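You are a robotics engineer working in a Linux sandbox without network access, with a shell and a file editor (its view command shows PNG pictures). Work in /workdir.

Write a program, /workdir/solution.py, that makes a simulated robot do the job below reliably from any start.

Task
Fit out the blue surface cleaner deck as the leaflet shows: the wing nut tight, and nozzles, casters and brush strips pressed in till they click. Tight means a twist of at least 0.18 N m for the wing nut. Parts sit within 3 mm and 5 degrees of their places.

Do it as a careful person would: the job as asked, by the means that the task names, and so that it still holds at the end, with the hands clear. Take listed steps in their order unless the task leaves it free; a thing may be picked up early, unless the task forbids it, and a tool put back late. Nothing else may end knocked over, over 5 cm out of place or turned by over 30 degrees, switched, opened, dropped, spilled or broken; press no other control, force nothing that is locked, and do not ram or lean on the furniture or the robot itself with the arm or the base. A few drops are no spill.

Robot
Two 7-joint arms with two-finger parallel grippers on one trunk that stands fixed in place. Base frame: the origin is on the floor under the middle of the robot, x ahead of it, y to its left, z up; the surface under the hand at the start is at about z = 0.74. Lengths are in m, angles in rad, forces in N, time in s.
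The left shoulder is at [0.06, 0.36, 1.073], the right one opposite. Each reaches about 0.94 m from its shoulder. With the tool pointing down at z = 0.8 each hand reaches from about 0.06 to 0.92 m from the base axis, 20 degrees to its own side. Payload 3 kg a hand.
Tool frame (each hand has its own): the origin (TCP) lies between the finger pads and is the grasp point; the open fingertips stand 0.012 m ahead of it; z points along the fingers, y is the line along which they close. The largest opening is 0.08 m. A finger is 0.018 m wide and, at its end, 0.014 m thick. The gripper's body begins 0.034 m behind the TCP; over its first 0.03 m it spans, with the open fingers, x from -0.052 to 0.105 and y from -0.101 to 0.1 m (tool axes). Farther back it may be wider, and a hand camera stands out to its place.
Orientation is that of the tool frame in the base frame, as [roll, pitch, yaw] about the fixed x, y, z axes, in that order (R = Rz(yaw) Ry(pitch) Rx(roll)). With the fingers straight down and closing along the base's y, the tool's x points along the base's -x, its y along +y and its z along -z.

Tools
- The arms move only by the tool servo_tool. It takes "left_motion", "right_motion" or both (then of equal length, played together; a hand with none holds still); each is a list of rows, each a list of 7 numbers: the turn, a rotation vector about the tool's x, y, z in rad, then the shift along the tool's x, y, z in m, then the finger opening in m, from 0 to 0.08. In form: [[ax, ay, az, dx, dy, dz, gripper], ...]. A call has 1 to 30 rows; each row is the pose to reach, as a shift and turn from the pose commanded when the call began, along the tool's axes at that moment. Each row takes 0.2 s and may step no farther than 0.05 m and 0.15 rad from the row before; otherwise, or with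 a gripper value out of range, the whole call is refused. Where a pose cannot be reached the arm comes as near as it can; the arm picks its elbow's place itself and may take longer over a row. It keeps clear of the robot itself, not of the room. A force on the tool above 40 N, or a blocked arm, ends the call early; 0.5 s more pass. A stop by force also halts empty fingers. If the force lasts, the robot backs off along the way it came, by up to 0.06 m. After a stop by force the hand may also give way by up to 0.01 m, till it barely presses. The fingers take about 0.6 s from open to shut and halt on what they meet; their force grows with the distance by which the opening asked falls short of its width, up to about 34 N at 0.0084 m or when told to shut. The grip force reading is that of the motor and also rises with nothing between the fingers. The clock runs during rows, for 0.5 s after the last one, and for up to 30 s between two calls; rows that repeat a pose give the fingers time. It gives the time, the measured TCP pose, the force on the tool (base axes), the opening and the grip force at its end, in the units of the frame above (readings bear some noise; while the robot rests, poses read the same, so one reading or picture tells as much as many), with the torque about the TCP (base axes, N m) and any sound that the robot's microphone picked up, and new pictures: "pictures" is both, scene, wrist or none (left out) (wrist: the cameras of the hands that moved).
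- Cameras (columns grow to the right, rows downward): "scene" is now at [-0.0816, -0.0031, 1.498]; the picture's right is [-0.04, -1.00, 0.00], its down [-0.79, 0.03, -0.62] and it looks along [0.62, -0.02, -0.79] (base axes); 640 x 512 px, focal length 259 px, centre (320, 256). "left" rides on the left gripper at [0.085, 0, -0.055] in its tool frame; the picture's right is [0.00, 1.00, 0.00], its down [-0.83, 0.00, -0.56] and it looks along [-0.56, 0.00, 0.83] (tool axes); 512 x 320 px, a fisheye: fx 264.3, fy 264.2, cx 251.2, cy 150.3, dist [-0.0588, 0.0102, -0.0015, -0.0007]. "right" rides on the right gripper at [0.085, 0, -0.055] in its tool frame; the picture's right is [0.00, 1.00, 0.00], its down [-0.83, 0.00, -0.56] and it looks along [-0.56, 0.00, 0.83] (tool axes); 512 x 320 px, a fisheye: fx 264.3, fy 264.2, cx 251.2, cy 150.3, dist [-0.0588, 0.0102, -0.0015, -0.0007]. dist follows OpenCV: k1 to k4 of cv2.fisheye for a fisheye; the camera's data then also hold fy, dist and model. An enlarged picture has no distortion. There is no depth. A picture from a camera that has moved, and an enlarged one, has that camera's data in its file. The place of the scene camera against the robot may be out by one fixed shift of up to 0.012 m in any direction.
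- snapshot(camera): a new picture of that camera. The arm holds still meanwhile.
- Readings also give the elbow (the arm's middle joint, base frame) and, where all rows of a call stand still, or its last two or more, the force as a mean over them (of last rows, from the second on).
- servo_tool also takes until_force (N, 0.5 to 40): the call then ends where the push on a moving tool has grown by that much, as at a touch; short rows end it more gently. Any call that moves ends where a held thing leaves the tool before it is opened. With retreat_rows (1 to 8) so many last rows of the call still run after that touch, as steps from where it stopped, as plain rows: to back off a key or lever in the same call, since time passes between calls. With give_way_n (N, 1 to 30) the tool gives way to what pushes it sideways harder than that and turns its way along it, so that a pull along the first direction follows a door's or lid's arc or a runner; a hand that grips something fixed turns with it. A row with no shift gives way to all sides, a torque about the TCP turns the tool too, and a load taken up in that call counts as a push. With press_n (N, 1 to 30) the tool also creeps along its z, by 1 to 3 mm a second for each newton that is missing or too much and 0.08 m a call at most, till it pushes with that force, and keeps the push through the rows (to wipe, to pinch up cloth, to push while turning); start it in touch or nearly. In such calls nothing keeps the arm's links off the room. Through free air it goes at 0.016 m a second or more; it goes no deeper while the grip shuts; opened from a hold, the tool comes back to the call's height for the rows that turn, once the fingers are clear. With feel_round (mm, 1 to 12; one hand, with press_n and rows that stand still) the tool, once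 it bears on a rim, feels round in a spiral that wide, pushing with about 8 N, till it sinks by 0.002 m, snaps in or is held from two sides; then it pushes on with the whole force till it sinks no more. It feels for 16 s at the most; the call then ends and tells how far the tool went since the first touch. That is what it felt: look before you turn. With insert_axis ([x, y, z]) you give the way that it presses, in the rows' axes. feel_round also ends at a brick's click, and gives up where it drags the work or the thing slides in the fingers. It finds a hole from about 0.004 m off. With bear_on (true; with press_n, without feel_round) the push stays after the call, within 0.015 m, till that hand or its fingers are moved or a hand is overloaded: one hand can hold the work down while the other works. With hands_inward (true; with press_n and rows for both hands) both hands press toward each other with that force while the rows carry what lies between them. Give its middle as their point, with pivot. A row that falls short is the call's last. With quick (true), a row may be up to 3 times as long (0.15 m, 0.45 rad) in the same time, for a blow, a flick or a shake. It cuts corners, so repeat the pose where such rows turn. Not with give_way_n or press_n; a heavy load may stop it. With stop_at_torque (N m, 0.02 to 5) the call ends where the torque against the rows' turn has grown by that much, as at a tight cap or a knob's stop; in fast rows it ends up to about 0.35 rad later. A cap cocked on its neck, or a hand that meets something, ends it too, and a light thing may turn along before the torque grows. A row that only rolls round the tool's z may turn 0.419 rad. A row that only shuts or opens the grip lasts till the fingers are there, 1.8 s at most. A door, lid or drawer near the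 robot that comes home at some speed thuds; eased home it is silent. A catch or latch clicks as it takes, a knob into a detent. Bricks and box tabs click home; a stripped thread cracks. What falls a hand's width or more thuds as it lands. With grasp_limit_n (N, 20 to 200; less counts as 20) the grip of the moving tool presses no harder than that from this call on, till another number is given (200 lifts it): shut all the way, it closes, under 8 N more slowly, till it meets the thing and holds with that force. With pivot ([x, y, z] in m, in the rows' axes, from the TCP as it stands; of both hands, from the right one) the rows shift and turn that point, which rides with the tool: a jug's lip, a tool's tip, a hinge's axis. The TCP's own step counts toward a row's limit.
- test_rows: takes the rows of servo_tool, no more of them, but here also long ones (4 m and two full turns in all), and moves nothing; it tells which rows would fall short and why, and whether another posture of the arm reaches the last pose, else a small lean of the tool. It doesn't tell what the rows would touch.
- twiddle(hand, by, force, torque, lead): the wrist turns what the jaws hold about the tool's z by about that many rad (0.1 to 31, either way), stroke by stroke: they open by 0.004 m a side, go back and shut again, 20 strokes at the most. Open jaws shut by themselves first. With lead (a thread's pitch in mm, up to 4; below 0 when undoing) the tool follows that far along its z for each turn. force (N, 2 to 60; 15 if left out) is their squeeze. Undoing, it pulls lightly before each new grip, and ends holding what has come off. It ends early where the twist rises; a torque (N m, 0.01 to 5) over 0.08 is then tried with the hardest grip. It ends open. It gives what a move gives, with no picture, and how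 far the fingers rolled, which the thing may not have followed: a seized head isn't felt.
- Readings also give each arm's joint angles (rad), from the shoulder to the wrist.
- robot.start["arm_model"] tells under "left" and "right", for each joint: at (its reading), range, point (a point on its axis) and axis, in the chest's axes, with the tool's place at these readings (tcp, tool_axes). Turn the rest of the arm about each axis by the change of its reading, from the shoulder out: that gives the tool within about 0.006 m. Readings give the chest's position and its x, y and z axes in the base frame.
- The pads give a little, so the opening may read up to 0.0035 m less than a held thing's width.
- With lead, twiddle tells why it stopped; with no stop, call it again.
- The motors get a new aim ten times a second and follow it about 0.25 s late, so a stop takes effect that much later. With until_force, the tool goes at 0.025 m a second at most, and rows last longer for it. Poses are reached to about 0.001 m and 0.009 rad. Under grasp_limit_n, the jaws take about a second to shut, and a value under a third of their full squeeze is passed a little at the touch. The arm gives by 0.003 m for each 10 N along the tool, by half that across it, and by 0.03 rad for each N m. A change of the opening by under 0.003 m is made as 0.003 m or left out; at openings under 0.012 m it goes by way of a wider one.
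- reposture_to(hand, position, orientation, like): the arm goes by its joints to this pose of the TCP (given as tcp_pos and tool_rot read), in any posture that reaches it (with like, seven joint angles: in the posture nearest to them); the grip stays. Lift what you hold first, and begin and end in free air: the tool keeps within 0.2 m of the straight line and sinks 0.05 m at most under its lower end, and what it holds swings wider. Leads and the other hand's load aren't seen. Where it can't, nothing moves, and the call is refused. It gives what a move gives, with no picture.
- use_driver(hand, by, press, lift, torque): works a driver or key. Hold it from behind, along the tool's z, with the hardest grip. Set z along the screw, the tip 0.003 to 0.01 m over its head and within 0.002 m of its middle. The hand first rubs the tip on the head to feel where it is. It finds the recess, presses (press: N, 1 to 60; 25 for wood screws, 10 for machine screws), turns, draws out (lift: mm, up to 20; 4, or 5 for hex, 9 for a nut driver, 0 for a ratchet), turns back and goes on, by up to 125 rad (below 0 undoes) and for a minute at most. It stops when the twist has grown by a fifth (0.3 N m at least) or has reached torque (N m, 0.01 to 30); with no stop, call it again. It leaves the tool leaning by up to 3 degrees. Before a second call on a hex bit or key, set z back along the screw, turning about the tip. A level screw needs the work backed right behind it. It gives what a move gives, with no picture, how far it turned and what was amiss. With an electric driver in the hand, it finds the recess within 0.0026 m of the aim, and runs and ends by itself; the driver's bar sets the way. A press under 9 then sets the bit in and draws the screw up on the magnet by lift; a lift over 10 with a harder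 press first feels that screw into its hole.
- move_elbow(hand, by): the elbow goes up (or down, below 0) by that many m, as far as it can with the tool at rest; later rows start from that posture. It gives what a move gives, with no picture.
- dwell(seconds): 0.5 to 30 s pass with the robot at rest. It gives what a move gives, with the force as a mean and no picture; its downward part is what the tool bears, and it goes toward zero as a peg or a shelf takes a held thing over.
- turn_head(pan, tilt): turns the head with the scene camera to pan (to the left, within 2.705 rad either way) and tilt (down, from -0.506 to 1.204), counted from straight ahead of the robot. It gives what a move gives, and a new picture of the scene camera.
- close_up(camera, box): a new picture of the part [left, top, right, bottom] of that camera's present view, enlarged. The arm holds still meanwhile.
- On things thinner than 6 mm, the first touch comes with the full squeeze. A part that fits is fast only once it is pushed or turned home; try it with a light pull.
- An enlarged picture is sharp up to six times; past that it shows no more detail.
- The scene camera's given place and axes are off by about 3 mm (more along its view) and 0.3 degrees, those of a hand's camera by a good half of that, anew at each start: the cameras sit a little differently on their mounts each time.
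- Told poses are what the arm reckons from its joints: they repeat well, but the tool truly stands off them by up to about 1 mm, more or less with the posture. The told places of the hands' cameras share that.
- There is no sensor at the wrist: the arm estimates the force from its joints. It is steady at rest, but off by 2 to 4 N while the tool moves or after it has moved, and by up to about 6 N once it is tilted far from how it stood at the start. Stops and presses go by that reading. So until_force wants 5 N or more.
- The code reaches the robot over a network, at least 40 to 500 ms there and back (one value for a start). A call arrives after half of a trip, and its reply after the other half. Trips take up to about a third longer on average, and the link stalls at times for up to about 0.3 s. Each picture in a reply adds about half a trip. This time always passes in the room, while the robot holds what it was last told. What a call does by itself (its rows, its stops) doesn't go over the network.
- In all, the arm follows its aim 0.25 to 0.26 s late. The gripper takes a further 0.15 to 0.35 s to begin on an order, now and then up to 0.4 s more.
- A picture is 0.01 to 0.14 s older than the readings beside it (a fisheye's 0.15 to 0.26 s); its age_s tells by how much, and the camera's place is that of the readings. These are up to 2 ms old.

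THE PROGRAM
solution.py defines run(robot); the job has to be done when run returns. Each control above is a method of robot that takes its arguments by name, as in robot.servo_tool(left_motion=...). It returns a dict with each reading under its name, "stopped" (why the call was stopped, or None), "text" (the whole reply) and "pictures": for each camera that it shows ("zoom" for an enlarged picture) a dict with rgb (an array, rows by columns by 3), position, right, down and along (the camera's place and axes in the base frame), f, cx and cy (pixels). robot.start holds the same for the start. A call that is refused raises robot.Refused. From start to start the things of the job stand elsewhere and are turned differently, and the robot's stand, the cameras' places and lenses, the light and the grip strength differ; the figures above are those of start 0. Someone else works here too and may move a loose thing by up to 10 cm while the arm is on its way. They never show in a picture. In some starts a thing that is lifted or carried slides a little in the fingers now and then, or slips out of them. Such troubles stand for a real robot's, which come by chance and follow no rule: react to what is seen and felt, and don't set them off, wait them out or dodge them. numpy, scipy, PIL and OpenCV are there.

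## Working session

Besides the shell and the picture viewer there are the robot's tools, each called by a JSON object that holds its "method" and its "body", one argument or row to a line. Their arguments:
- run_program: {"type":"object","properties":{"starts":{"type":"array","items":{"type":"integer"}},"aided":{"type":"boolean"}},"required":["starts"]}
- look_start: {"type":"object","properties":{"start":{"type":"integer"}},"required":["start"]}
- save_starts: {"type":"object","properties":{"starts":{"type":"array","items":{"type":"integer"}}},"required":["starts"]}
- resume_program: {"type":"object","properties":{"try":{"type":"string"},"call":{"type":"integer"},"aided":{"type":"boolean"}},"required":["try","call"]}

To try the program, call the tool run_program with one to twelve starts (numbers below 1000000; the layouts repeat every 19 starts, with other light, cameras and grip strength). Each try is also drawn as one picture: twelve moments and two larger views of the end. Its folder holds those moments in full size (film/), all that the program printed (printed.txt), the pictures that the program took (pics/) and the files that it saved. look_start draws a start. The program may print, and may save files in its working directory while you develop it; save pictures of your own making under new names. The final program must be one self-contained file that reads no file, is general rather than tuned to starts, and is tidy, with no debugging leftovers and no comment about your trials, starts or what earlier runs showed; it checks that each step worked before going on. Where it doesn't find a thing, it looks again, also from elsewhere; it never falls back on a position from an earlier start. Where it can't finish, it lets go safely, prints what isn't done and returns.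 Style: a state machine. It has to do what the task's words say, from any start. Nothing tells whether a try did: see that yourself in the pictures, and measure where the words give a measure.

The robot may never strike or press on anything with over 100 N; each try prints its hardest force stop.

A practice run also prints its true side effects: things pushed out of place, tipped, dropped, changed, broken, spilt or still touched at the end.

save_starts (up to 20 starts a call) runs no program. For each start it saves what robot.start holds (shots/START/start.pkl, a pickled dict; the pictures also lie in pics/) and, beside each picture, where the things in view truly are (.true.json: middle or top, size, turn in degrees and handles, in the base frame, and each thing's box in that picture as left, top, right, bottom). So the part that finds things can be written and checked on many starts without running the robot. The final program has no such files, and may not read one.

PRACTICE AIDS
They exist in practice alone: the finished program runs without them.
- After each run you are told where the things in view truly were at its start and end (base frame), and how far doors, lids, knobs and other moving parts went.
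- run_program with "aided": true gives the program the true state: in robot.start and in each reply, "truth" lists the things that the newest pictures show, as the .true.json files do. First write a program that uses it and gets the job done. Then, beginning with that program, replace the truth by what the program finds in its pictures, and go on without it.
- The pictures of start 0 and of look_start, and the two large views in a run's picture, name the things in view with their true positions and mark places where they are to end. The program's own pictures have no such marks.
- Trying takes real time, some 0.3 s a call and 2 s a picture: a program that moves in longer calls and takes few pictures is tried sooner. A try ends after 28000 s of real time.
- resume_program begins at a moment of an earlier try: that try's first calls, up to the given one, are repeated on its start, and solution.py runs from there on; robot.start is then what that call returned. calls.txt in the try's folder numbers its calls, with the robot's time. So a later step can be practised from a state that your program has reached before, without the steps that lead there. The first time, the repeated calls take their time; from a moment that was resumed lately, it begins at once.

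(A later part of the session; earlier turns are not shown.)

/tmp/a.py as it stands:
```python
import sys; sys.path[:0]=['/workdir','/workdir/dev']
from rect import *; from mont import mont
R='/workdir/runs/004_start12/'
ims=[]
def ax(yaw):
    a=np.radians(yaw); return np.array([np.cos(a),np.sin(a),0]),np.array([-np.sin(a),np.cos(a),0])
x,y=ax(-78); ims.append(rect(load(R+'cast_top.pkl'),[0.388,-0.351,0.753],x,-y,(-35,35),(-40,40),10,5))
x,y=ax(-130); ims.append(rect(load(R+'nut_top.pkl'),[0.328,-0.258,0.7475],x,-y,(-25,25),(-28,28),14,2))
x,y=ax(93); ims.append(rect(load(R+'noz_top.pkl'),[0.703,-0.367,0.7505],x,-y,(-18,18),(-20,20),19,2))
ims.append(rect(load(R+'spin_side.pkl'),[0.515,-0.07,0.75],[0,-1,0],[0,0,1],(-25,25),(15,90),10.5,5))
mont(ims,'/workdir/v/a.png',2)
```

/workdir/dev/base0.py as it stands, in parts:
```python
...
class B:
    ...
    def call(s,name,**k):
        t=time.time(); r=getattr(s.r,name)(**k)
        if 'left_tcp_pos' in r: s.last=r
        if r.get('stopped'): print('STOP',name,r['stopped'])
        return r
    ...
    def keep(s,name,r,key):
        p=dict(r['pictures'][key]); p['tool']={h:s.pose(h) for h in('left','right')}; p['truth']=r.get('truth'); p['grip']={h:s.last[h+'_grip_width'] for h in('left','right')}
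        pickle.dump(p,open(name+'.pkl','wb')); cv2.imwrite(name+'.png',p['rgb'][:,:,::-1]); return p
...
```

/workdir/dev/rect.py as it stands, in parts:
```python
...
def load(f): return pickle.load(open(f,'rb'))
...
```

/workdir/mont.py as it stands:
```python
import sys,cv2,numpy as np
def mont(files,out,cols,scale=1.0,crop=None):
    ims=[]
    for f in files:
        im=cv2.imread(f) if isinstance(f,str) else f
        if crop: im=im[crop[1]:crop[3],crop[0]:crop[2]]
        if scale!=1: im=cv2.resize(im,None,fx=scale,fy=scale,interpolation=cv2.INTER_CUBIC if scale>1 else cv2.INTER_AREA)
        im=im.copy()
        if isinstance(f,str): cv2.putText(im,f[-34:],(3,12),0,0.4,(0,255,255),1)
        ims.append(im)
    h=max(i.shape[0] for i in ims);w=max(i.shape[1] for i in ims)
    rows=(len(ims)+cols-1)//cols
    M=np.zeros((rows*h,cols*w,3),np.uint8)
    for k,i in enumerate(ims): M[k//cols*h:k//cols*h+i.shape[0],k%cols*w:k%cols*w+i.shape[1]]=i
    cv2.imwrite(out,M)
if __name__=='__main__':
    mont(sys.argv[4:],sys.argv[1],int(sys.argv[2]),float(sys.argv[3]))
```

View /workdir/v/a.png

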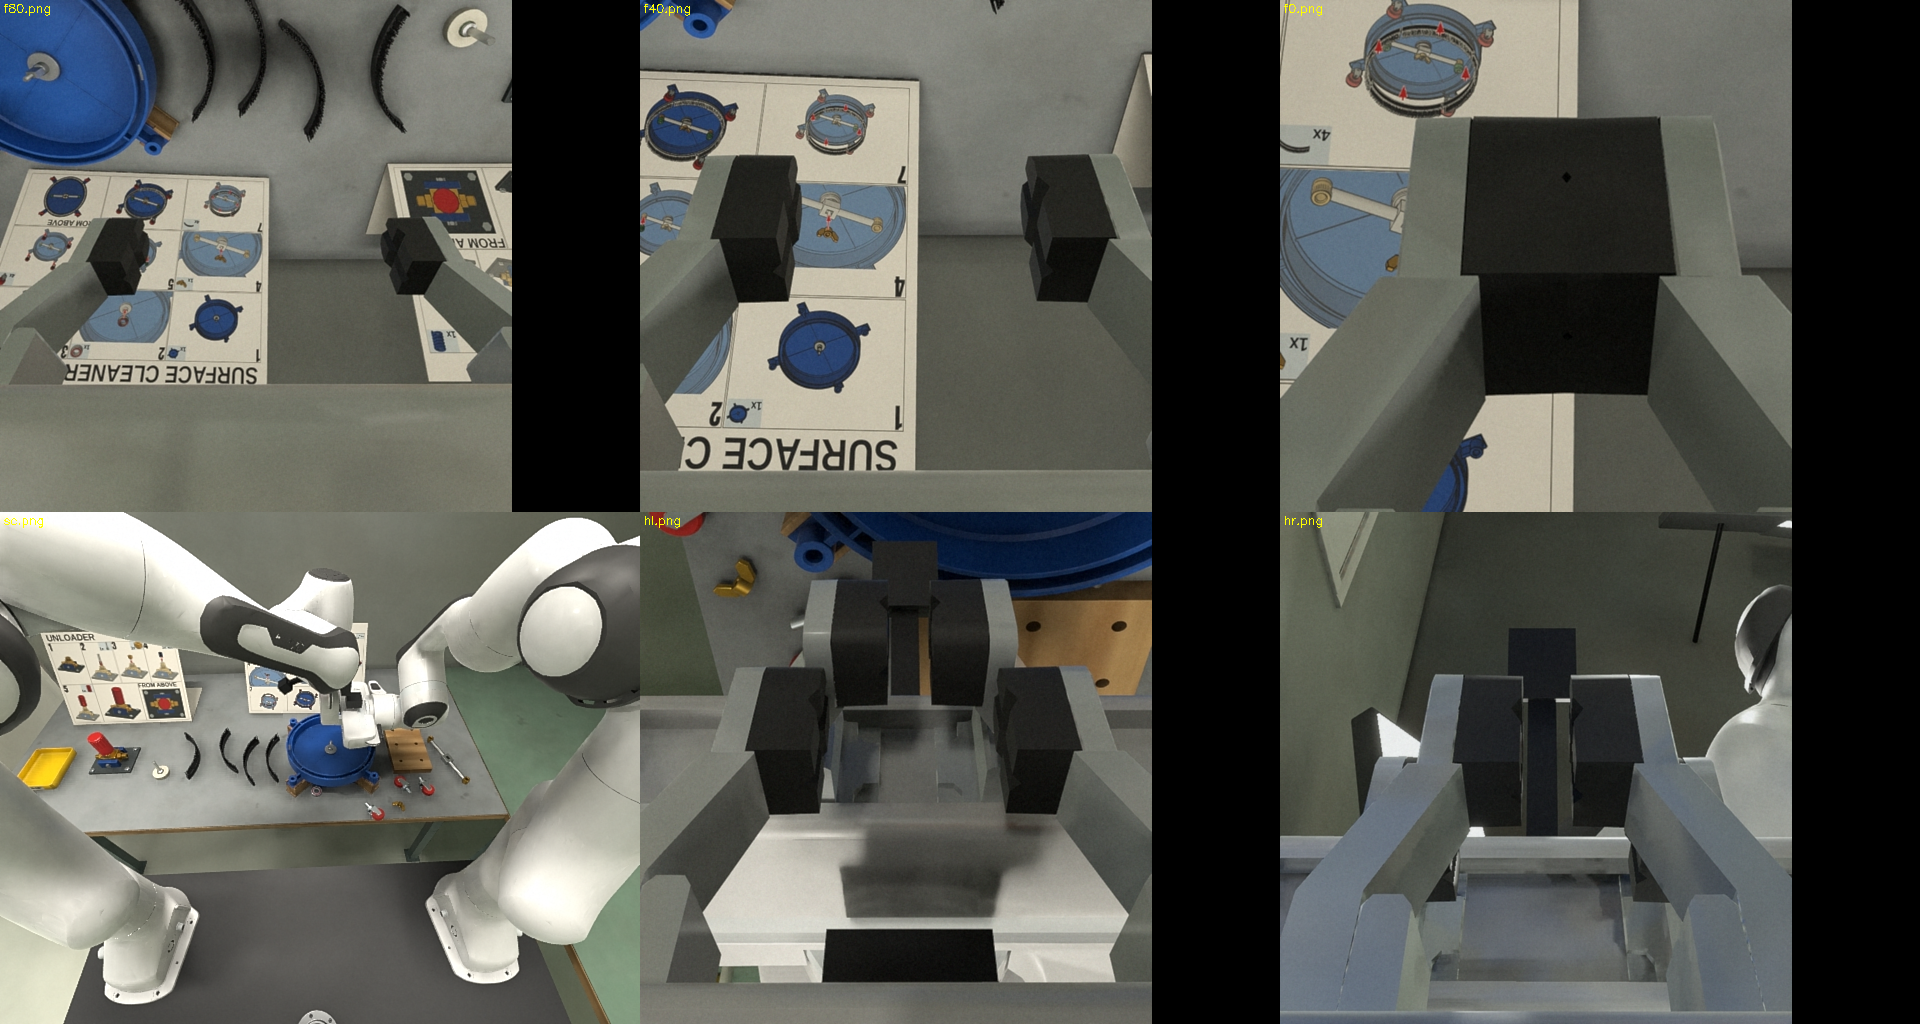

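```bash
cd /workdir; cat dev/base0.py > solution.py; cat >> solution.py <<'E'
def run(robot):
    b=B(robot); t0=time.time()
    def box(h,name,bx): return b.keep(name,b.call('close_up',camera=h,box=bx),'zoom')
    for h in('left','right'):
        box(h,h+'_a',[95,195,185,285]); box(h,h+'_b',[317,195,407,285])
    b.call('servo_tool',left_motion=[[0]*7]*6,right_motion=[[0]*7]*6)
    for h in('left','right'):
        box(h,h+'_c',[206,195,296,285])
E
```

```text
(no output)
```

{"method": "run_program", "body": {
  "starts": [100,101,102,103,104,105],
  "aided": true
}}

```text
start 100: the program ran to its end; ended at 4 s after 7 calls; force stops 0; side effects: none; picture: runs/009_start100/film.png
truly, at the start (base frame, m): ball bearing middle [0.407, -0.548, 0.744], turned -68.0 degrees; spray bar middle [0.53, -0.495, 0.749], turned 0.0 degrees; wing nut middle [0.333, -0.282, 0.747], turned -13.0 degrees; cleaner nozzle middle [0.579, -0.456, 0.75], turned -47.0 degrees; cleaner nozzle middle [0.683, -0.525, 0.75], turned 132.0 degrees; stem caster middle [0.729, -0.364, 0.753], turned 75.0 degrees; stem caster middle [0.488, -0.559, 0.753], turned -25.0 degrees; stem caster middle [0.7, -0.443, 0.753], turned 104.0 degrees; stem caster middle [0.49, -0.293, 0.753], turned 91.0 degrees; brush strip middle [0.539, 0.058, 0.758], turned 1.0 degrees; brush strip middle [0.498, 0.125, 0.758], turned 2.0 degrees; brush strip middle [0.51, 0.188, 0.758], turned 0.0 degrees; brush strip middle [0.588, 0.28, 0.758], turned 178.0 degrees; cleaner deck middle [0.515, -0.12, 0.79], turned -90.0 degrees; parts block middle [0.545, -0.375, 0.751], turned -90.0 degrees; leaflet middle [0.796, -0.069, 0.873], turned -88.0 degrees
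truly, at the end (base frame, m): ball bearing middle [0.407, -0.548, 0.744], turned -68.0 degrees; spray bar middle [0.53, -0.495, 0.749], turned 0.0 degrees; wing nut middle [0.333, -0.282, 0.747], turned -13.0 degrees; cleaner nozzle middle [0.579, -0.456, 0.75], turned -47.0 degrees; cleaner nozzle middle [0.683, -0.525, 0.75], turned 132.0 degrees; stem caster middle [0.729, -0.364, 0.753], turned 75.0 degrees; stem caster middle [0.488, -0.559, 0.753], turned -25.0 degrees; stem caster middle [0.7, -0.443, 0.753], turned 104.0 degrees; stem caster middle [0.49, -0.293, 0.753], turned 91.0 degrees; brush strip middle [0.539, 0.058, 0.758], turned 1.0 degrees; brush strip middle [0.498, 0.125, 0.758], turned 2.0 degrees; brush strip middle [0.51, 0.188, 0.758], turned 0.0 degrees; brush strip middle [0.588, 0.28, 0.758], turned 178.0 degrees; cleaner deck middle [0.515, -0.12, 0.79], turned -90.0 degrees; parts block middle [0.545, -0.375, 0.751], turned -90.0 degrees; leaflet middle [0.796, -0.069, 0.873], turned -88.0 degrees

start 101: the program ran to its end; ended at 5 s after 7 calls; force stops 0; side effects: none; picture: runs/009_start101/film.png
truly, at the start (base frame, m): ball bearing middle [0.477, -0.12, 0.744], turned -83.0 degrees; spray bar middle [0.623, -0.471, 0.749], turned 62.0 degrees; wing nut middle [0.516, -0.215, 0.747], turned 177.0 degrees; cleaner nozzle middle [0.851, -0.247, 0.75], turned 119.0 degrees; cleaner nozzle middle [0.519, -0.364, 0.75], turned -137.0 degrees; stem caster middle [0.547, -0.307, 0.753], turned -81.0 degrees; stem caster middle [0.522, -0.434, 0.753], turned -11.0 degrees; stem caster middle [0.662, -0.354, 0.753], turned 85.0 degrees; stem caster middle [0.69, -0.197, 0.753], turned -123.0 degrees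; brush strip middle [0.714, 0.161, 0.758], turned 2.0 degrees; brush strip middle [0.677, 0.232, 0.758], turned 3.0 degrees; brush strip middle [0.636, 0.31, 0.758], turned -1.0 degrees; brush strip middle [0.702, 0.407, 0.758], turned -168.0 degrees; parts block middle [0.695, -0.275, 0.751], turned -90.0 degrees; cleaner deck middle [0.665, -0.02, 0.79], turned -90.0 degrees; leaflet middle [0.934, 0.083, 0.873], turned -91.0 degrees
truly, at the end (base frame, m): ball bearing middle [0.477, -0.12, 0.744], turned -83.0 degrees; spray bar middle [0.623, -0.471, 0.749], turned 62.0 degrees; wing nut middle [0.516, -0.215, 0.747], turned 177.0 degrees; cleaner nozzle middle [0.851, -0.247, 0.75], turned 119.0 degrees; cleaner nozzle middle [0.519, -0.364, 0.75], turned -137.0 degrees; stem caster middle [0.547, -0.307, 0.753], turned -81.0 degrees; stem caster middle [0.522, -0.434, 0.753], turned -11.0 degrees; stem caster middle [0.662, -0.354, 0.753], turned 85.0 degrees; stem caster middle [0.69, -0.197, 0.753], turned -123.0 degrees; brush strip middle [0.714, 0.161, 0.758], turned 2.0 degrees; brush strip middle [0.677, 0.232, 0.758], turned 3.0 degrees; brush strip middle [0.636, 0.31, 0.758], turned -1.0 degrees; brush strip middle [0.702, 0.407, 0.758], turned -168.0 degrees; parts block middle [0.695, -0.275, 0.751], turned -90.0 degrees; cleaner deck middle [0.665, -0.02, 0.79], turned -90.0 degrees; leaflet middle [0.934, 0.083, 0.873], turned -91.0 degrees

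start 102: the program ran to its end; ended at 4 s after 7 calls; force stops 0; side effects: none; picture: runs/009_start102/film.png
truly, at the start (base frame, m): ball bearing middle [0.58, -0.378, 0.744], turned -90.0 degrees; spray bar middle [0.402, -0.455, 0.749], turned -157.0 degrees; wing nut middle [0.304, -0.188, 0.747], turned 30.0 degrees; cleaner nozzle middle [0.635, -0.291, 0.75], turned 117.0 degrees; cleaner nozzle middle [0.298, -0.252, 0.75], turned -172.0 degrees; stem caster middle [0.337, -0.323, 0.753], turned -86.0 degrees; stem caster middle [0.391, -0.204, 0.753], turned -63.0 degrees; stem caster middle [0.65, -0.084, 0.753], turned 89.0 degrees; stem caster middle [0.653, -0.224, 0.753], turned -66.0 degrees; brush strip middle [0.368, 0.174, 0.758], turned -12.0 degrees; brush strip middle [0.47, 0.438, 0.758], turned -11.0 degrees; brush strip middle [0.355, 0.26, 0.758], turned -2.0 degrees; brush strip middle [0.435, 0.351, 0.758], turned -7.0 degrees; leaflet middle [0.817, 0.025, 0.873], turned -87.0 degrees; parts block middle [0.495, -0.275, 0.751], turned -90.0 degrees; cleaner deck middle [0.465, -0.02, 0.79], turned -90.0 degrees
truly, at the end (base frame, m): ball bearing middle [0.58, -0.378, 0.744], turned -90.0 degrees; spray bar middle [0.402, -0.455, 0.749], turned -157.0 degrees; wing nut middle [0.304, -0.188, 0.747], turned 30.0 degrees; cleaner nozzle middle [0.635, -0.291, 0.75], turned 117.0 degrees; cleaner nozzle middle [0.298, -0.252, 0.75], turned -172.0 degrees; stem caster middle [0.337, -0.323, 0.753], turned -86.0 degrees; stem caster middle [0.391, -0.204, 0.753], turned -63.0 degrees; stem caster middle [0.65, -0.084, 0.753], turned 89.0 degrees; stem caster middle [0.653, -0.224, 0.753], turned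 -66.0 degrees; brush strip middle [0.368, 0.174, 0.758], turned -12.0 degrees; brush strip middle [0.47, 0.438, 0.758], turned -11.0 degrees; brush strip middle [0.355, 0.26, 0.758], turned -2.0 degrees; brush strip middle [0.435, 0.351, 0.758], turned -7.0 degrees; leaflet middle [0.817, 0.025, 0.873], turned -87.0 degrees; parts block middle [0.495, -0.275, 0.751], turned -90.0 degrees; cleaner deck middle [0.465, -0.02, 0.79], turned -90.0 degrees

start 103: the program ran to its end; ended at 4 s after 7 calls; force stops 0; side effects: none; picture: runs/009_start103/film.png
truly, at the start (base frame, m): ball bearing middle [0.577, -0.212, 0.744], turned 34.0 degrees; spray bar middle [0.486, -0.471, 0.749], turned 150.0 degrees; wing nut middle [0.442, -0.1, 0.747], turned -35.0 degrees; cleaner nozzle middle [0.459, -0.257, 0.75], turned 42.0 degrees; cleaner nozzle middle [0.839, -0.403, 0.75], turned 74.0 degrees; stem caster middle [0.514, -0.36, 0.753], turned -179.0 degrees; stem caster middle [0.43, -0.372, 0.753], turned 88.0 degrees; stem caster middle [0.848, -0.305, 0.753], turned -32.0 degrees; stem caster middle [0.67, -0.433, 0.753], turned -85.0 degrees; brush strip middle [0.585, 0.128, 0.758], turned -3.0 degrees; brush strip middle [0.61, 0.188, 0.758], turned 0.0 degrees; brush strip middle [0.61, 0.238, 0.758], turned 0.0 degrees; brush strip middle [0.649, 0.36, 0.758], turned 0.0 degrees; cleaner deck middle [0.615, -0.07, 0.79], turned -90.0 degrees; parts block middle [0.645, -0.325, 0.751], turned -90.0 degrees; leaflet middle [0.947, 0.018, 0.873], turned -80.0 degrees
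truly, at the end (base frame, m): ball bearing middle [0.577, -0.212, 0.744], turned 34.0 degrees; spray bar middle [0.486, -0.471, 0.749], turned 150.0 degrees; wing nut middle [0.442, -0.1, 0.747], turned -35.0 degrees; cleaner nozzle middle [0.459, -0.257, 0.75], turned 42.0 degrees; cleaner nozzle middle [0.839, -0.403, 0.75], turned 74.0 degrees; stem caster middle [0.514, -0.36, 0.753], turned -179.0 degrees; stem caster middle [0.43, -0.372, 0.753], turned 88.0 degrees; stem caster middle [0.848, -0.305, 0.753], turned -32.0 degrees; stem caster middle [0.67, -0.433, 0.753], turned -85.0 degrees; brush strip middle [0.585, 0.128, 0.758], turned -3.0 degrees; brush strip middle [0.61, 0.188, 0.758], turned 0.0 degrees; brush strip middle [0.61, 0.238, 0.758], turned 0.0 degrees; brush strip middle [0.649, 0.36, 0.758], turned 0.0 degrees; cleaner deck middle [0.615, -0.07, 0.79], turned -90.0 degrees; parts block middle [0.645, -0.325, 0.751], turned -90.0 degrees; leaflet middle [0.947, 0.018, 0.873], turned -80.0 degrees

start 104: the program ran to its end; ended at 3 s after 7 calls; force stops 0; side effects: none; picture: runs/009_start104/film.png
truly, at the start (base frame, m): ball bearing middle [0.331, -0.091, 0.744], turned 106.0 degrees; spray bar middle [0.56, -0.383, 0.749], turned -2.0 degrees; wing nut middle [0.405, -0.261, 0.747], turned 89.0 degrees; cleaner nozzle middle [0.361, -0.239, 0.75], turned -69.0 degrees; cleaner nozzle middle [0.705, -0.327, 0.75], turned 41.0 degrees; stem caster middle [0.391, -0.402, 0.753], turned 170.0 degrees; stem caster middle [0.499, -0.187, 0.753], turned -81.0 degrees; stem caster middle [0.689, -0.218, 0.753], turned 15.0 degrees; stem caster middle [0.424, -0.194, 0.753], turned 100.0 degrees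; brush strip middle [0.559, 0.173, 0.758], turned 5.0 degrees; brush strip middle [0.51, 0.238, 0.758], turned 0.0 degrees; brush strip middle [0.527, 0.318, 0.758], turned -7.0 degrees; brush strip middle [0.475, 0.404, 0.758], turned -180.0 degrees; parts block middle [0.545, -0.275, 0.751], turned -90.0 degrees; new piston middle [0.48, 0.515, 0.772], turned -90.0 degrees; piston collar middle [0.48, 0.515, 0.747], turned -90.0 degrees
truly, at the end (base frame, m): ball bearing middle [0.331, -0.091, 0.744], turned 106.0 degrees; spray bar middle [0.56, -0.383, 0.749], turned -2.0 degrees; wing nut middle [0.405, -0.261, 0.747], turned 89.0 degrees; cleaner nozzle middle [0.361, -0.239, 0.75], turned -69.0 degrees; cleaner nozzle middle [0.705, -0.327, 0.75], turned 41.0 degrees; stem caster middle [0.391, -0.402, 0.753], turned 170.0 degrees; stem caster middle [0.499, -0.187, 0.753], turned -81.0 degrees; stem caster middle [0.689, -0.218, 0.753], turned 15.0 degrees; stem caster middle [0.424, -0.194, 0.753], turned 100.0 degrees; brush strip middle [0.559, 0.173, 0.758], turned 5.0 degrees; brush strip middle [0.51, 0.238, 0.758], turned 0.0 degrees; brush strip middle [0.527, 0.318, 0.758], turned -7.0 degrees; brush strip middle [0.475, 0.404, 0.758], turned -180.0 degrees; parts block middle [0.545, -0.275, 0.751], turned -90.0 degrees; new piston middle [0.48, 0.515, 0.772], turned -90.0 degrees; piston collar middle [0.48, 0.515, 0.747], turned -90.0 degrees

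start 105: the program ran to its end; ended at 4 s after 7 calls; force stops 0; side effects: none; picture: runs/009_start105/film.png
truly, at the start (base frame, m): ball bearing middle [0.695, -0.077, 0.744], turned -29.0 degrees; spray bar middle [0.618, -0.457, 0.749], turned 3.0 degrees; wing nut middle [0.381, -0.264, 0.747], turned -174.0 degrees; cleaner nozzle middle [0.677, -0.399, 0.75], turned -169.0 degrees; cleaner nozzle middle [0.389, -0.449, 0.75], turned 23.0 degrees; stem caster middle [0.695, -0.276, 0.753], turned -48.0 degrees; stem caster middle [0.385, -0.352, 0.753], turned 106.0 degrees; stem caster middle [0.521, -0.519, 0.753], turned -107.0 degrees; stem caster middle [0.521, -0.244, 0.753], turned -106.0 degrees; brush strip middle [0.4, 0.12, 0.758], turned 1.0 degrees; brush strip middle [0.443, 0.382, 0.758], turned 3.0 degrees; brush strip middle [0.616, 0.214, 0.758], turned -5.0 degrees; brush strip middle [0.531, 0.289, 0.758], turned -2.0 degrees; parts block middle [0.545, -0.325, 0.751], turned -90.0 degrees; cleaner deck middle [0.515, -0.07, 0.79], turned -90.0 degrees; new piston middle [0.48, 0.465, 0.772], turned -90.0 degrees
truly, at the end (base frame, m): ball bearing middle [0.695, -0.077, 0.744], turned -29.0 degrees; spray bar middle [0.618, -0.457, 0.749], turned 3.0 degrees; wing nut middle [0.381, -0.264, 0.747], turned -174.0 degrees; cleaner nozzle middle [0.677, -0.399, 0.75], turned -169.0 degrees; cleaner nozzle middle [0.389, -0.449, 0.75], turned 23.0 degrees; stem caster middle [0.695, -0.276, 0.753], turned -48.0 degrees; stem caster middle [0.385, -0.352, 0.753], turned 106.0 degrees; stem caster middle [0.521, -0.519, 0.753], turned -107.0 degrees; stem caster middle [0.521, -0.244, 0.753], turned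 -106.0 degrees; brush strip middle [0.4, 0.12, 0.758], turned 1.0 degrees; brush strip middle [0.443, 0.382, 0.758], turned 3.0 degrees; brush strip middle [0.616, 0.214, 0.758], turned -5.0 degrees; brush strip middle [0.531, 0.289, 0.758], turned -2.0 degrees; parts block middle [0.545, -0.325, 0.751], turned -90.0 degrees; cleaner deck middle [0.515, -0.07, 0.79], turned -90.0 degrees; new piston middle [0.48, 0.465, 0.772], turned -90.0 degrees
```

```bash
cd /workdir; ls runs; python3 - <<'E'
import json,glob
S={}
for f in glob.glob('/workdir/shots/*/pics/*.true.json'):
    for t in json.load(open(f))['things']: S[t['name']]=(t['size'],t['foot_top_z'])
print(S)
import pickle
for i in range(19):
    s=pickle.load(open(f'/workdir/shots/{i}/start.pkl','rb')); p=s['pictures']
    print(i,p['scene']['f'],p['left']['f'],p['left']['cx'],p['left']['cy'],p['right']['f'],p['right']['cx'],p['left']['rgb'].shape,s['chest position'],s['left_tcp_pos'],s['right_tcp_pos'])
E
```

```text
002_start12
003_start12
004_start12
005_start17
006_start16
007_start16
008_start12
009_start100
009_start101
009_start102
009_start103
009_start104
009_start105
{'ball bearing': ([0.032, 0.032, 0.009], [0.74, 0.749]), 'spray bar': ([0.203, 0.026, 0.018], [0.74, 0.758]), 'wing nut': ([0.04, 0.015, 0.02], [0.74, 0.755]), 'cleaner nozzle': ([0.021, 0.021, 0.028], [0.74, 0.761]), 'stem caster': ([0.036, 0.026, 0.065], [0.738, 0.767]), 'brush strip': ([0.183, 0.042, 0.037], [0.74, 0.777]), 'parts block': ([0.12, 0.2, 0.022], [0.74, 0.762]), 'cleaner deck': ([0.274, 0.274, 0.077], [0.752, 0.829]), 'new piston': ([0.017, 0.017, 0.064], [0.74, 0.804]), 'leaflet': ([0.42, 0.193, 0.265], [0.74, 1.005]), 'piston collar': ([0.048, 0.048, 0.014], [0.74, 0.754])}
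0 258.7 264.3 251.2 150.3 264.3 251.2 (320, 512, 3) [-0.0, 0.0002, 1.073] [0.4059, 0.0592, 1.0786] [0.4929, -0.3985, 1.0766]
1 276.5 264.3 251.2 150.3 264.3 251.2 (320, 512, 3) [0.0001, -0.0001, 1.0731] [0.5481, 0.1489, 1.0458] [0.5921, -0.3011, 1.1103]
2 252.2 264.3 251.2 150.3 264.3 251.2 (320, 512, 3) [-0.0001, 0.0001, 1.073] [0.672, 0.1536, 1.1241] [0.4523, -0.2896, 1.081]
3 248.2 264.3 251.2 150.3 264.3 251.2 (320, 512, 3) [0.0001, -0.0001, 1.0731] [0.5706, 0.1595, 1.0939] [0.4827, -0.4229, 1.0915]
4 280.9 264.3 251.2 150.3 264.3 251.2 (320, 512, 3) [-0.0002, 0.0001, 1.0729] [0.628, 0.1814, 1.0799] [0.4962, -0.3356, 1.077]
5 266.0 264.3 251.2 150.3 264.3 251.2 (320, 512, 3) [0.0001, 0.0001, 1.073] [0.4088, 0.036, 1.052] [0.4595, -0.4756, 1.0601]
6 304.2 264.3 251.2 150.3 264.3 251.2 (320, 512, 3) [0.0003, -0.0, 1.0728] [0.5865, 0.2217, 1.0802] [0.4893, -0.2018, 1.0413]
7 332.5 264.3 251.2 150.3 264.3 251.2 (320, 512, 3) [-0.0, -0.0001, 1.0729] [0.5284, 0.1839, 1.1256] [0.4861, -0.2266, 1.075]
8 294.8 264.3 251.2 150.3 264.3 251.2 (320, 512, 3) [-0.0002, -0.0002, 1.073] [0.5339, 0.1345, 1.1058] [0.4834, -0.3449, 1.0573]
9 281.5 264.3 251.2 150.3 264.3 251.2 (320, 512, 3) [0.0, -0.0001, 1.073] [0.5971, 0.3151, 1.1118] [0.5445, -0.1898, 1.1119]
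10 294.2 264.3 251.2 150.3 264.3 251.2 (320, 512, 3) [-0.0, -0.0002, 1.0728] [0.5651, 0.1189, 1.0634] [0.5758, -0.28, 1.1303]
11 259.5 264.3 251.2 150.3 264.3 251.2 (320, 512, 3) [-0.0001, -0.0001, 1.0731] [0.5517, 0.2564, 1.0494] [0.5966, -0.2317, 1.0847]
12 293.8 264.3 251.2 150.3 264.3 251.2 (320, 512, 3) [0.0, 0.0002, 1.0732] [0.5437, 0.2346, 1.0715] [0.5111, -0.2219, 1.0752]
13 267.8 264.3 251.2 150.3 264.3 251.2 (320, 512, 3) [0.0, 0.0, 1.0728] [0.6077, 0.1246, 1.1259] [0.626, -0.2866, 1.0745]
14 243.8 264.3 251.2 150.3 264.3 251.2 (320, 512, 3) [-0.0001, 0.0, 1.0731] [0.6171, 0.2058, 1.1042] [0.628, -0.2452, 1.0594]
15 318.1 264.3 251.2 150.3 264.3 251.2 (320, 512, 3) [0.0, -0.0001, 1.0731] [0.5273, 0.187, 1.0401] [0.5839, -0.2744, 1.0634]
16 282.2 264.3 251.2 150.3 264.3 251.2 (320, 512, 3) [0.0002, 0.0001, 1.0729] [0.575, 0.1845, 1.0874] [0.5861, -0.3394, 1.1169]
17 267.7 264.3 251.2 150.3 264.3 251.2 (320, 512, 3) [0.0, 0.0001, 1.073] [0.6018, 0.1205, 1.1113] [0.5406, -0.3907, 1.0794]
18 251.4 264.3 251.2 150.3 264.3 251.2 (320, 512, 3) [-0.0, -0.0, 1.073] [0.5489, 0.2035, 1.0332] [0.6315, -0.2753, 1.0805]
```

```bash
cd /workdir; cat > dev/p1_geom.py <<'E'
"""Fits out the surface cleaner deck as its leaflet shows.

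Order: bearing, spray bar, wing nut, two nozzles, four casters, four brush strips.
Things are found by colour and placed by fitting their shapes to the edges in
enlarged hand camera pictures.  A planner picks grips that clear the bench, and
stands lying parts upright by passing them from one hand to the other.  The job
itself is the state machine in the class Job at the end of the file.

Lengths are in m, except in the drawings of the shapes, which are in mm.
"""
import cv2
import numpy as np
from scipy.spatial import ConvexHull, cKDTree
from scipy.spatial.transform import Rotation

MM = 0.001
DEG = np.pi / 180
X, Y, Z = np.eye(3)
HANDS = ("right", "left")
OTHER = {"left": "right", "right": "left"}


# ---------------------------------------------------------------- poses

def frame(rot=None, pos=(0, 0, 0)):
    pose = np.eye(4)
    if rot is not None:
        pose[:3, :3] = rot
    pose[:3, 3] = pos
    return pose


def shift(x=0.0, y=0.0, z=0.0):
    return frame(None, (x, y, z))


def turn(axis, angle):
    return frame(cv2.Rodrigues(np.asarray(axis, float) * angle)[0])


def turn_about(point, rotvec):
    rot = cv2.Rodrigues(np.asarray(rotvec, float))[0]
    return frame(rot, point - rot @ point)


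def inverse(pose):
    out = np.zeros_like(pose)
    rot = np.swapaxes(pose[..., :3, :3], -1, -2)
    out[..., :3, :3] = rot
    out[..., :3, 3] = -(rot @ pose[..., :3, 3:])[..., 0]
    out[..., 3, 3] = 1
    return out


def carry(pose, points):
    return np.asarray(points) @ pose[:3, :3].T + pose[:3, 3]


def rotvec_of(pose):
    return Rotation.from_matrix(pose[..., :3, :3]).as_rotvec()


def yaw_of(pose):
    return np.arctan2(pose[1, 0], pose[0, 0])


def norm(v):
    return np.linalg.norm(v, axis=-1)


def unit(v):
    v = np.asarray(v, float)
    return v / np.maximum(norm(v), 1e-12)[..., None]


def heading(angle):
    return np.array([np.cos(angle), np.sin(angle), 0.0])


def angle_between(a, b):
    return np.arccos(np.clip(np.sum(unit(a) * unit(b), axis=-1), -1, 1))


def swing(a, b):
    """The shortest turn that takes direction a to direction b."""
    axis = np.cross(a, b)
    if norm(axis) < 1e-9:
        axis = np.cross(a, X if abs(a[0]) < 0.9 else Y)
    return turn(unit(axis), angle_between(a, b))


def gap_between(a, b):
    """Distance and angle between two poses."""
    return norm(a[:3, 3] - b[:3, 3]), norm(rotvec_of(inverse(a) @ b))


def blend(a, b, share):
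    pose = a @ turn(rotvec_of(inverse(a) @ b), share)
    pose[:3, 3] = a[:3, 3] + share * (b[:3, 3] - a[:3, 3])
    return pose


def thin_out(points, spacing):
    """One of the points for each cube of that size."""
    return points[np.unique(np.floor(points / spacing).astype(int), axis=0, return_index=True)[1]]


DOWN = frame(np.diag([-1.0, 1.0, -1.0]))


# ---------------------------------------------------------------- shapes

def lathe(profile, sides=36):
    """Corners of a turned solid about z; the profile lists (radius, z)."""
    angles = (np.arange(sides) + 0.5) * 2 * np.pi / sides
    return np.array([[r * np.cos(a), r * np.sin(a), z] for r, z in profile for a in angles])


def cuboid(xs, ys, zs):
    return np.array([[x, y, z] for x in xs for y in ys for z in zs], float)


def plate(outline, ys):
    """Corners of a flat solid; the outline lists (x, z)."""
    return np.array([[x, y, z] for x, z in outline for y in ys], float)


def line(start, end, normal):
    return [(np.array(start, float), np.array(end, float), np.array(normal, float))]


def arc(radius, z, normal=Z, centre=(0, 0), span=(0, 2 * np.pi), pieces=36):
    """An edge round z.  It is seen where its face looks at the camera; a number
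    for the normal stands for a face that looks outward (1) or inward (-1)."""
    angles = np.linspace(*span, pieces + 1)
    corners = [radius * heading(a) + [*centre, z] for a in angles]
    middles = (angles[1:] + angles[:-1]) / 2
    return [(p, q, normal * heading(a) if np.isscalar(normal) else np.array(normal, float))
            for p, q, a in zip(corners, corners[1:], middles)]


def moved(pose, lines):
    return [(carry(pose, p), carry(pose, q), pose[:3, :3] @ n) for p, q, n in lines]


class Solid:
    """A convex piece of a thing.  Only drawn pieces give edges to fit."""

    def __init__(self, corners, colour="grey", drawn=True, hides=True):
        self.hull = ConvexHull(np.asarray(corners, float) * MM)
        self.corners = self.hull.points[self.hull.vertices]
        self.planes = np.unique(np.round(self.hull.equations, 7), axis=0)
        self.colour, self.drawn, self.hides = colour, drawn, hides

    def holds(self, points, depth):
        return (points @ self.planes[:, :3].T + self.planes[:, 3]).max(axis=1) < -depth

    def edges(self):
        hull = self.hull
        for i, neighbours in enumerate(hull.neighbors):
            for k, j in enumerate(neighbours):
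                a, b = hull.equations[i, :3], hull.equations[j, :3]
                if i < j and a @ b < 0.9999:
                    p, q = hull.points[np.delete(hull.simplices[i], k)]
                    yield p, q, a, b

    def skin(self, spacing):
        points = []
        for a, b, c in self.hull.points[self.hull.simplices]:
            n = int(max(norm(b - a), norm(c - a), norm(c - b)) / spacing) + 1
            i, j = np.nonzero(np.add.outer(np.arange(n + 1), np.arange(n + 1)) <= n)
            points.append(a + np.outer(i / n, b - a) + np.outer(j / n, c - a))
        return np.concatenate(points)

    def blocks(self, points, eye):
        """Which points this solid hides from the eye."""
        height = points @ self.planes[:, :3].T + self.planes[:, 3] + 0.15 * MM
        climb = (eye @ self.planes[:, :3].T + self.planes[:, 3]) - height
        with np.errstate(divide="ignore", invalid="ignore"):
            crossing = -height / climb
        enter = np.where(climb < 0, crossing, 0).max(axis=1)
        leave = np.where(climb > 0, crossing, 1).min(axis=1)
        return np.maximum(enter, 0) < np.minimum(leave, 1)


class Shape:
    """A rigid thing: convex solids, further lines that show on it, and a cloud of surface points."""

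    def __init__(self, solids, lines=(), step=1.0, spacing=2.5, bulk=None):
        self.solids = solids
        edges = [(*edge, edge[2] @ edge[3] < 0.93) for s in solids if s.drawn for edge in s.edges()]
        edges += [(p * MM, q * MM, n, n, True) for p, q, n in lines]
        rows = []
        for p, q, a, b, crease in edges:
            count = max(1, round(norm(q - p) / (step * MM)))
            for share in (np.arange(count) + 0.5) / count:
                rows.append([*(p + share * (q - p)), *unit(q - p), *a, *b, crease, norm(q - p) / count])
        rows = np.array(rows).reshape(-1, 14)
        for solid in solids:
            if solid.hides:
                rows = rows[~solid.holds(rows[:, :3], 0.2 * MM)]
        self.points, self.along, self.face_a, self.face_b = np.split(rows[:, :12], 4, axis=1)
        self.crease, self.weight = rows[:, 12] > 0, rows[:, 13] / (step * MM)
        bulk = bulk or solids
        self.corners = np.concatenate([s.corners for s in bulk])
        self.cloud = thin_out(np.concatenate([s.skin(spacing * MM * 0.7) for s in bulk]), spacing * MM)
        self.centre = (self.corners.min(axis=0) + self.corners.max(axis=0)) / 2
        self.radius = norm(self.corners - self.centre).max()

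    def hidden(self, points, eye):
        blocked = np.zeros(len(points), bool)
        for solid in self.solids:
            if solid.hides:
                blocked |= solid.blocks(points, eye)
        return blocked

    def visible(self, eye):
        """Numbers of the edge samples that show from an eye in the shape's own frame."""
        sight = eye - self.points
        a, b = np.sum(sight * self.face_a, axis=1) > 0, np.sum(sight * self.face_b, axis=1) > 0
        shown = np.nonzero((a != b) | (a & self.crease))[0]
        return shown[~self.hidden(self.points[shown], eye)]
E
cat > dev/p3_fit.py <<'E'


# ---------------------------------------------------------------- pictures

def camera_pose(picture):
    axes = np.array([picture["right"], picture["down"], picture["along"]], float).T
    return frame(Rotation.from_matrix(axes).as_matrix(), picture["position"])


class View:
    """A picture without distortion, with its camera's pose and the things that hide parts of it."""

    def __init__(self, picture, pose, screens=()):
        self.rgb = np.asarray(picture["rgb"])
        self.f = picture["f"]
        self.middle = np.array([picture["cx"], picture["cy"]]) - 0.5
        self.size = np.array(self.rgb.shape[1::-1])
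        self.pose, self.eye = pose, pose[:3, 3]
        self.screens = list(screens)
        self.slopes, self.masks = {}, None

    def project(self, points):
        local = (np.asarray(points) - self.eye) @ self.pose[:3, :3]
        return self.middle + self.f * local[..., :2] / np.maximum(local[..., 2:], 1e-3)

    def on_level(self, pixels, z):
        """Where the rays through these pixels meet a level plane."""
        flat = (np.asarray(pixels, float) - self.middle) / self.f
        rays = np.concatenate([flat, np.ones_like(flat[..., :1])], axis=-1) @ self.pose[:3, :3].T
        return self.eye + rays * ((z - self.eye[2]) / np.minimum(rays[..., 2:], -1e-3))

    def shows(self, points, border=2):
        pixels = self.project(points)
        shown = np.all((pixels >= border) & (pixels <= self.size - 1 - border), axis=-1)
        for shape, pose in self.screens:
            back = inverse(pose)
            shown[shown] = ~shape.hidden(carry(back, points[shown]), carry(back, self.eye))
        return shown

    def slope(self, blur):
        """The picture's slopes along its columns and rows, at about that blur."""
        level = int(np.clip(round(2 * np.log2(max(blur, 0.7))), -1, 7))
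        if level not in self.slopes:
            sigma = 2 ** (level / 2)
            soft = cv2.GaussianBlur(self.rgb.astype(np.float32), (0, 0), sigma)
            gain = np.hypot(sigma, 1.0) * 2.5 / 8
            self.slopes[level] = [cv2.Sobel(soft, cv2.CV_32F, *d) * gain for d in ((1, 0), (0, 1))]
        return self.slopes[level]


def sample(image, pixels):
    pixels = pixels.astype(np.float32)
    return cv2.remap(image, pixels[..., 0], pixels[..., 1], cv2.INTER_LINEAR, borderMode=cv2.BORDER_REPLICATE)


class Match:
    """The picture's edges next to the edges of a shape at a pose."""

    def __init__(self, shape, pose, view, reach):
        shown = shape.visible(carry(inverse(pose), view.eye))
        self.whole = shape.weight[shown].sum()
        shown = shown[view.shows(carry(pose, shape.points[shown]))]
        self.view, self.local, self.share = view, shape.points[shown], shape.weight[shown]
        self.scale = view.f / max(norm(carry(pose, shape.centre) - view.eye), 0.02)
        points = carry(pose, self.local)
        pixels = view.project(points)
        along = unit(view.project(points + shape.along[shown] @ pose[:3, :3].T * 1e-4) - pixels)
        self.across = along[:, ::-1] * [1, -1]
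        self.span = max(reach * self.scale, 2.0)
        self.edge, self.clear = pixels, np.zeros(len(pixels))
        if len(pixels):
            self.search(pixels, along)

    def search(self, pixels, along):
        steps = np.linspace(-1, 1, 21) * self.span
        probes = pixels[:, None] + steps[None, :, None] * self.across[:, None]
        dx, dy = (sample(s, probes) for s in self.view.slope(self.span / 7))
        square, aslant = (norm(dx * d[:, 0, None, None] + dy * d[:, 1, None, None]) for d in (self.across, along))
        rise = square[:, 1:-1]
        peak = (rise >= square[:, :-2]) & (rise > square[:, 2:]) & (rise > 9) & (rise > 1.6 * aslant[:, 1:-1])
        merit = peak * rise / (rise + 40) * np.exp(-0.5 * (steps[1:-1] / (0.6 * self.span)) ** 2)
        rows, best = np.arange(len(pixels)), merit.argmax(axis=1) + 1
        before, at, after = (square[rows, best + k] for k in (-1, 0, 1))
        between = np.clip(0.5 * (before - after) / np.minimum(before - 2 * at + after, -1e-6), -0.5, 0.5)
        self.edge = pixels + (steps[best] + between * (steps[1] - steps[0]))[:, None] * self.across
        self.clear = (merit.max(axis=1) > 0) * at / (at + 20)

    def misses(self, pose):
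        return np.sum((self.edge - self.view.project(carry(pose, self.local))) * self.across, axis=1)

    def equations(self, pose, centre):
        """Normal equations for a small turn about the centre and a shift."""
        points, rot = carry(pose, self.local), self.view.pose[:3, :3]
        local = (points - self.view.eye) @ rot
        depth = local[:, 2:]
        pull = np.hstack([self.across, -np.sum(self.across * local[:, :2], axis=1, keepdims=True) / depth])
        pull = pull * self.view.f / depth @ rot.T
        rows, miss = np.hstack([np.cross(points - centre, pull), pull]), self.misses(pose)
        weight = self.share * self.clear / (1 + (miss / (0.3 * self.span)) ** 2) ** 2 / (0.5 * self.span) ** 2
        return rows.T @ (rows * weight[:, None]), rows.T @ (miss * weight)


class Fit:
    """A pose fitted to pictures: score is the share of the edges in view that were found, seen the share in view."""

    def __init__(self, shape, guess, views, leeway, reaches, axes=None):
        """leeway: how far the guess may be out, as three turns and three shifts along these axes."""
        basis = np.kron(np.eye(2), np.eye(3) if axes is None else axes[:3, :3])
        stiffness = basis @ np.diag(1 / np.square(leeway)) @ basis.T
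        pose, home = guess, carry(guess, shape.centre)
        for reach in reaches:
            matches = [Match(shape, pose, view, reach * MM) for view in views]
            for _ in range(3):
                centre = carry(pose, shape.centre)
                lhs = stiffness.copy()
                rhs = -stiffness @ np.concatenate([rotvec_of(pose @ inverse(guess)), centre - home])
                for match in matches:
                    a, b = match.equations(pose, centre)
                    lhs, rhs = lhs + a, rhs + b
                step = np.linalg.solve(lhs, rhs)
                pose = shift(*step[3:]) @ turn_about(centre, step[:3]) @ pose
        shown = sum(m.share.sum() for m in matches)
        found = sum((m.share * (m.clear > 0) * (np.abs(m.misses(pose)) < 0.45 * m.span)).sum() for m in matches)
        self.pose, self.matches = pose, matches
        self.score = found / max(shown, 1e-6)
        self.seen = shown / max(sum(m.whole for m in matches), 1e-6)
E
cat > dev/dbg.py <<'E'
import pickle,sys,glob,time
sys.path[:0]=['/workdir','/workdir/dev']
from mont import mont
def load(f): return pickle.load(open(f,'rb'))
def draw(view,items,scale=1,im=None):
    if im is None:
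        im=view.rgb[:,:,::-1].copy()
        if scale!=1: im=cv2.resize(im,None,fx=scale,fy=scale,interpolation=cv2.INTER_CUBIC)
    for k,(shape,pose) in enumerate(items):
        sh=shape.visible(carry(inverse(pose),view.eye)); P=carry(pose,shape.points[sh]); P=P[view.shows(P)]
        for u,v in (view.project(P)+0.5)*scale-0.5:
            cv2.circle(im,(int(round(u*16)),int(round(v*16))),10,[(0,255,255),(255,0,255),(255,255,0)][k%3],-1,cv2.LINE_AA,4)
    return im
np.set_printoptions(precision=4,suppress=True,linewidth=170)
E
cat dev/p1_geom.py dev/p3_fit.py dev/dbg.py > /tmp/a.py; cat >> /tmp/a.py <<'E'
def pad(xf=8.7,xb=-8.75,z0=-6.2,t=10):
    L=line((xf,t,z0+.5),(xf,t,9),X)+line((xf,0.5,z0),(xf,t+4,z0),X)+line((xb,0.5,z0),(xb,t-3,z0),-Z)
    return L
def both(L,w):
    return [(np.array([p[0],s*(p[1]+w/2),p[2]]),np.array([q[0],s*(q[1]+w/2),q[2]]),n*[1,s,1]) for p,q,n in L for s in(1,-1)]
dummy=[Solid(cuboid((-9,9),(-1,1),(-6,12)),drawn=False,hides=False)]
ims=[]
for d in sorted(glob.glob('/workdir/runs/009_*')):
    for h in HANDS:
        P=[load(f'{d}/{h}_{k}.pkl') for k in 'abc']
        cam=inverse(P[0]['tool'][h])@camera_pose(P[0])
        V=[View(p,cam) for p in P]
        S=Shape(dummy,both(pad(),80),step=0.5); S0=Shape(dummy,both(pad(),0),step=0.5)
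        f=Fit(S,np.eye(4),V[:2],[.003]*3+[.003]*3,(5,3,1.5,.8,.5))
        g=Fit(S0,f.pose,V[2:],[.0003]*3+[.003]*3,(1.5,.8,.5))
        print(d[-3:],h[0],'told',cam[:3,3]*1e3,rotvec_of(cam).round(3),'fit',(f.pose[:3,3]*1e3).round(2),(rotvec_of(f.pose)*1e3).round(1),round(f.score,2),'closed',(g.pose[:3,3]*1e3).round(2),round(g.score,2),P[0]['grip'][h],P[2]['grip'][h])
        if len(ims)<6: ims+=[draw(V[0],[(S,f.pose)]),draw(V[1],[(S,f.pose)]),draw(V[2],[(S0,f.pose)])]
mont(ims,'/workdir/v/a.png',3)
E
python3 /tmp/a.py
```

```text
100 r told [ 84.7084  -0.8217 -54.6295] [-0.466 -0.467  1.52 ] fit [-2.96  0.14  2.77] [ 2.7 -0.4 -1.6] 0.82 closed [-1.55  0.14  2.  ] 0.45 0.0799 0.0
100 l told [ 84.8895   0.4825 -55.4696] [-0.465 -0.466  1.52 ] fit [-0.79 -1.32  0.68] [ 0.7  0.4 -0.8] 0.68 closed [ 2.07 -1.24 -1.12] 0.63 0.0799 0.0
101 r told [ 85.7003  -0.6327 -54.7004] [-0.467 -0.469  1.522] fit [-1.2  -0.52  2.44] [ 0.1 -1.4  0. ] 0.87 closed [ 0.35 -0.52  1.54] 0.42 0.08 0.0
101 l told [ 84.8113  -0.2881 -55.5304] [-0.469 -0.469  1.521] fit [ 0.53 -0.05 -1.33] [-1.9 -1.5  0.5] 0.84 closed [ 2.07 -0.05 -2.22] 0.43 0.08 0.0
102 r told [ 84.0002   0.3725 -54.6999] [-0.468 -0.468  1.519] fit [-0.66 -0.07 -1.99] [ 1.6 -1.1 -0.8] 0.81 closed [ 1.09 -0.07 -2.9 ] 0.38 0.0801 0.0
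102 l told [ 85.2002   0.3269 -55.6001] [-0.469 -0.469  1.52 ] fit [ 1.01 -1.39 -1.61] [ 0.3 -1.  -0.3] 0.88 closed [ 2.84 -1.44 -2.6 ] 0.4 0.0801 0.0
103 r told [ 84.7996   0.7279 -54.9003] [-0.468 -0.468  1.521] fit [-2.11 -0.76 -0.18] [-1.9 -1.   1. ] 0.81 closed [-0.76  0.75 -0.9 ] 0.51 0.0799 0.0
103 l told [ 85.3002  -0.0969 -55.2   ] [-0.468 -0.469  1.522] fit [-2.24 -0.76  2.92] [-0.5 -1.2  0.1] 0.86 closed [-1.24 -0.76  2.32] 0.42 0.0799 0.0
104 r told [ 86.1091  -0.5833 -54.6276] [-0.468 -0.466  1.52 ] fit [-1.2  -0.47  3.97] [-0.9 -0.9  0.4] 0.83 closed [ 0.2  -0.54  3.15] 0.43 0.0799 0.0
104 l told [ 84.9002  -0.3723 -55.4999] [-0.469 -0.467  1.521] fit [-1.63 -0.48  3.55] [-1.9 -1.7  1. ] 0.88 closed [-0.65 -0.48  2.91] 0.42 0.0799 0.0
105 r told [ 85.1005  -1.2876 -54.6995] [-0.467 -0.468  1.52 ] fit [ 0.96 -0.08 -0.83] [-1.4  1.   1.2] 0.62 closed [ 3.61 -0.09 -2.6 ] 0.67 0.0799 0.0
105 l told [ 84.9005  -0.2422 -55.4001] [-0.466 -0.469  1.52 ] fit [-1.94  0.93  0.47] [-1.  -1.8  0.3] 0.91 closed [-0.78  0.93 -0.2 ] 0.42 0.0799 0.0
```

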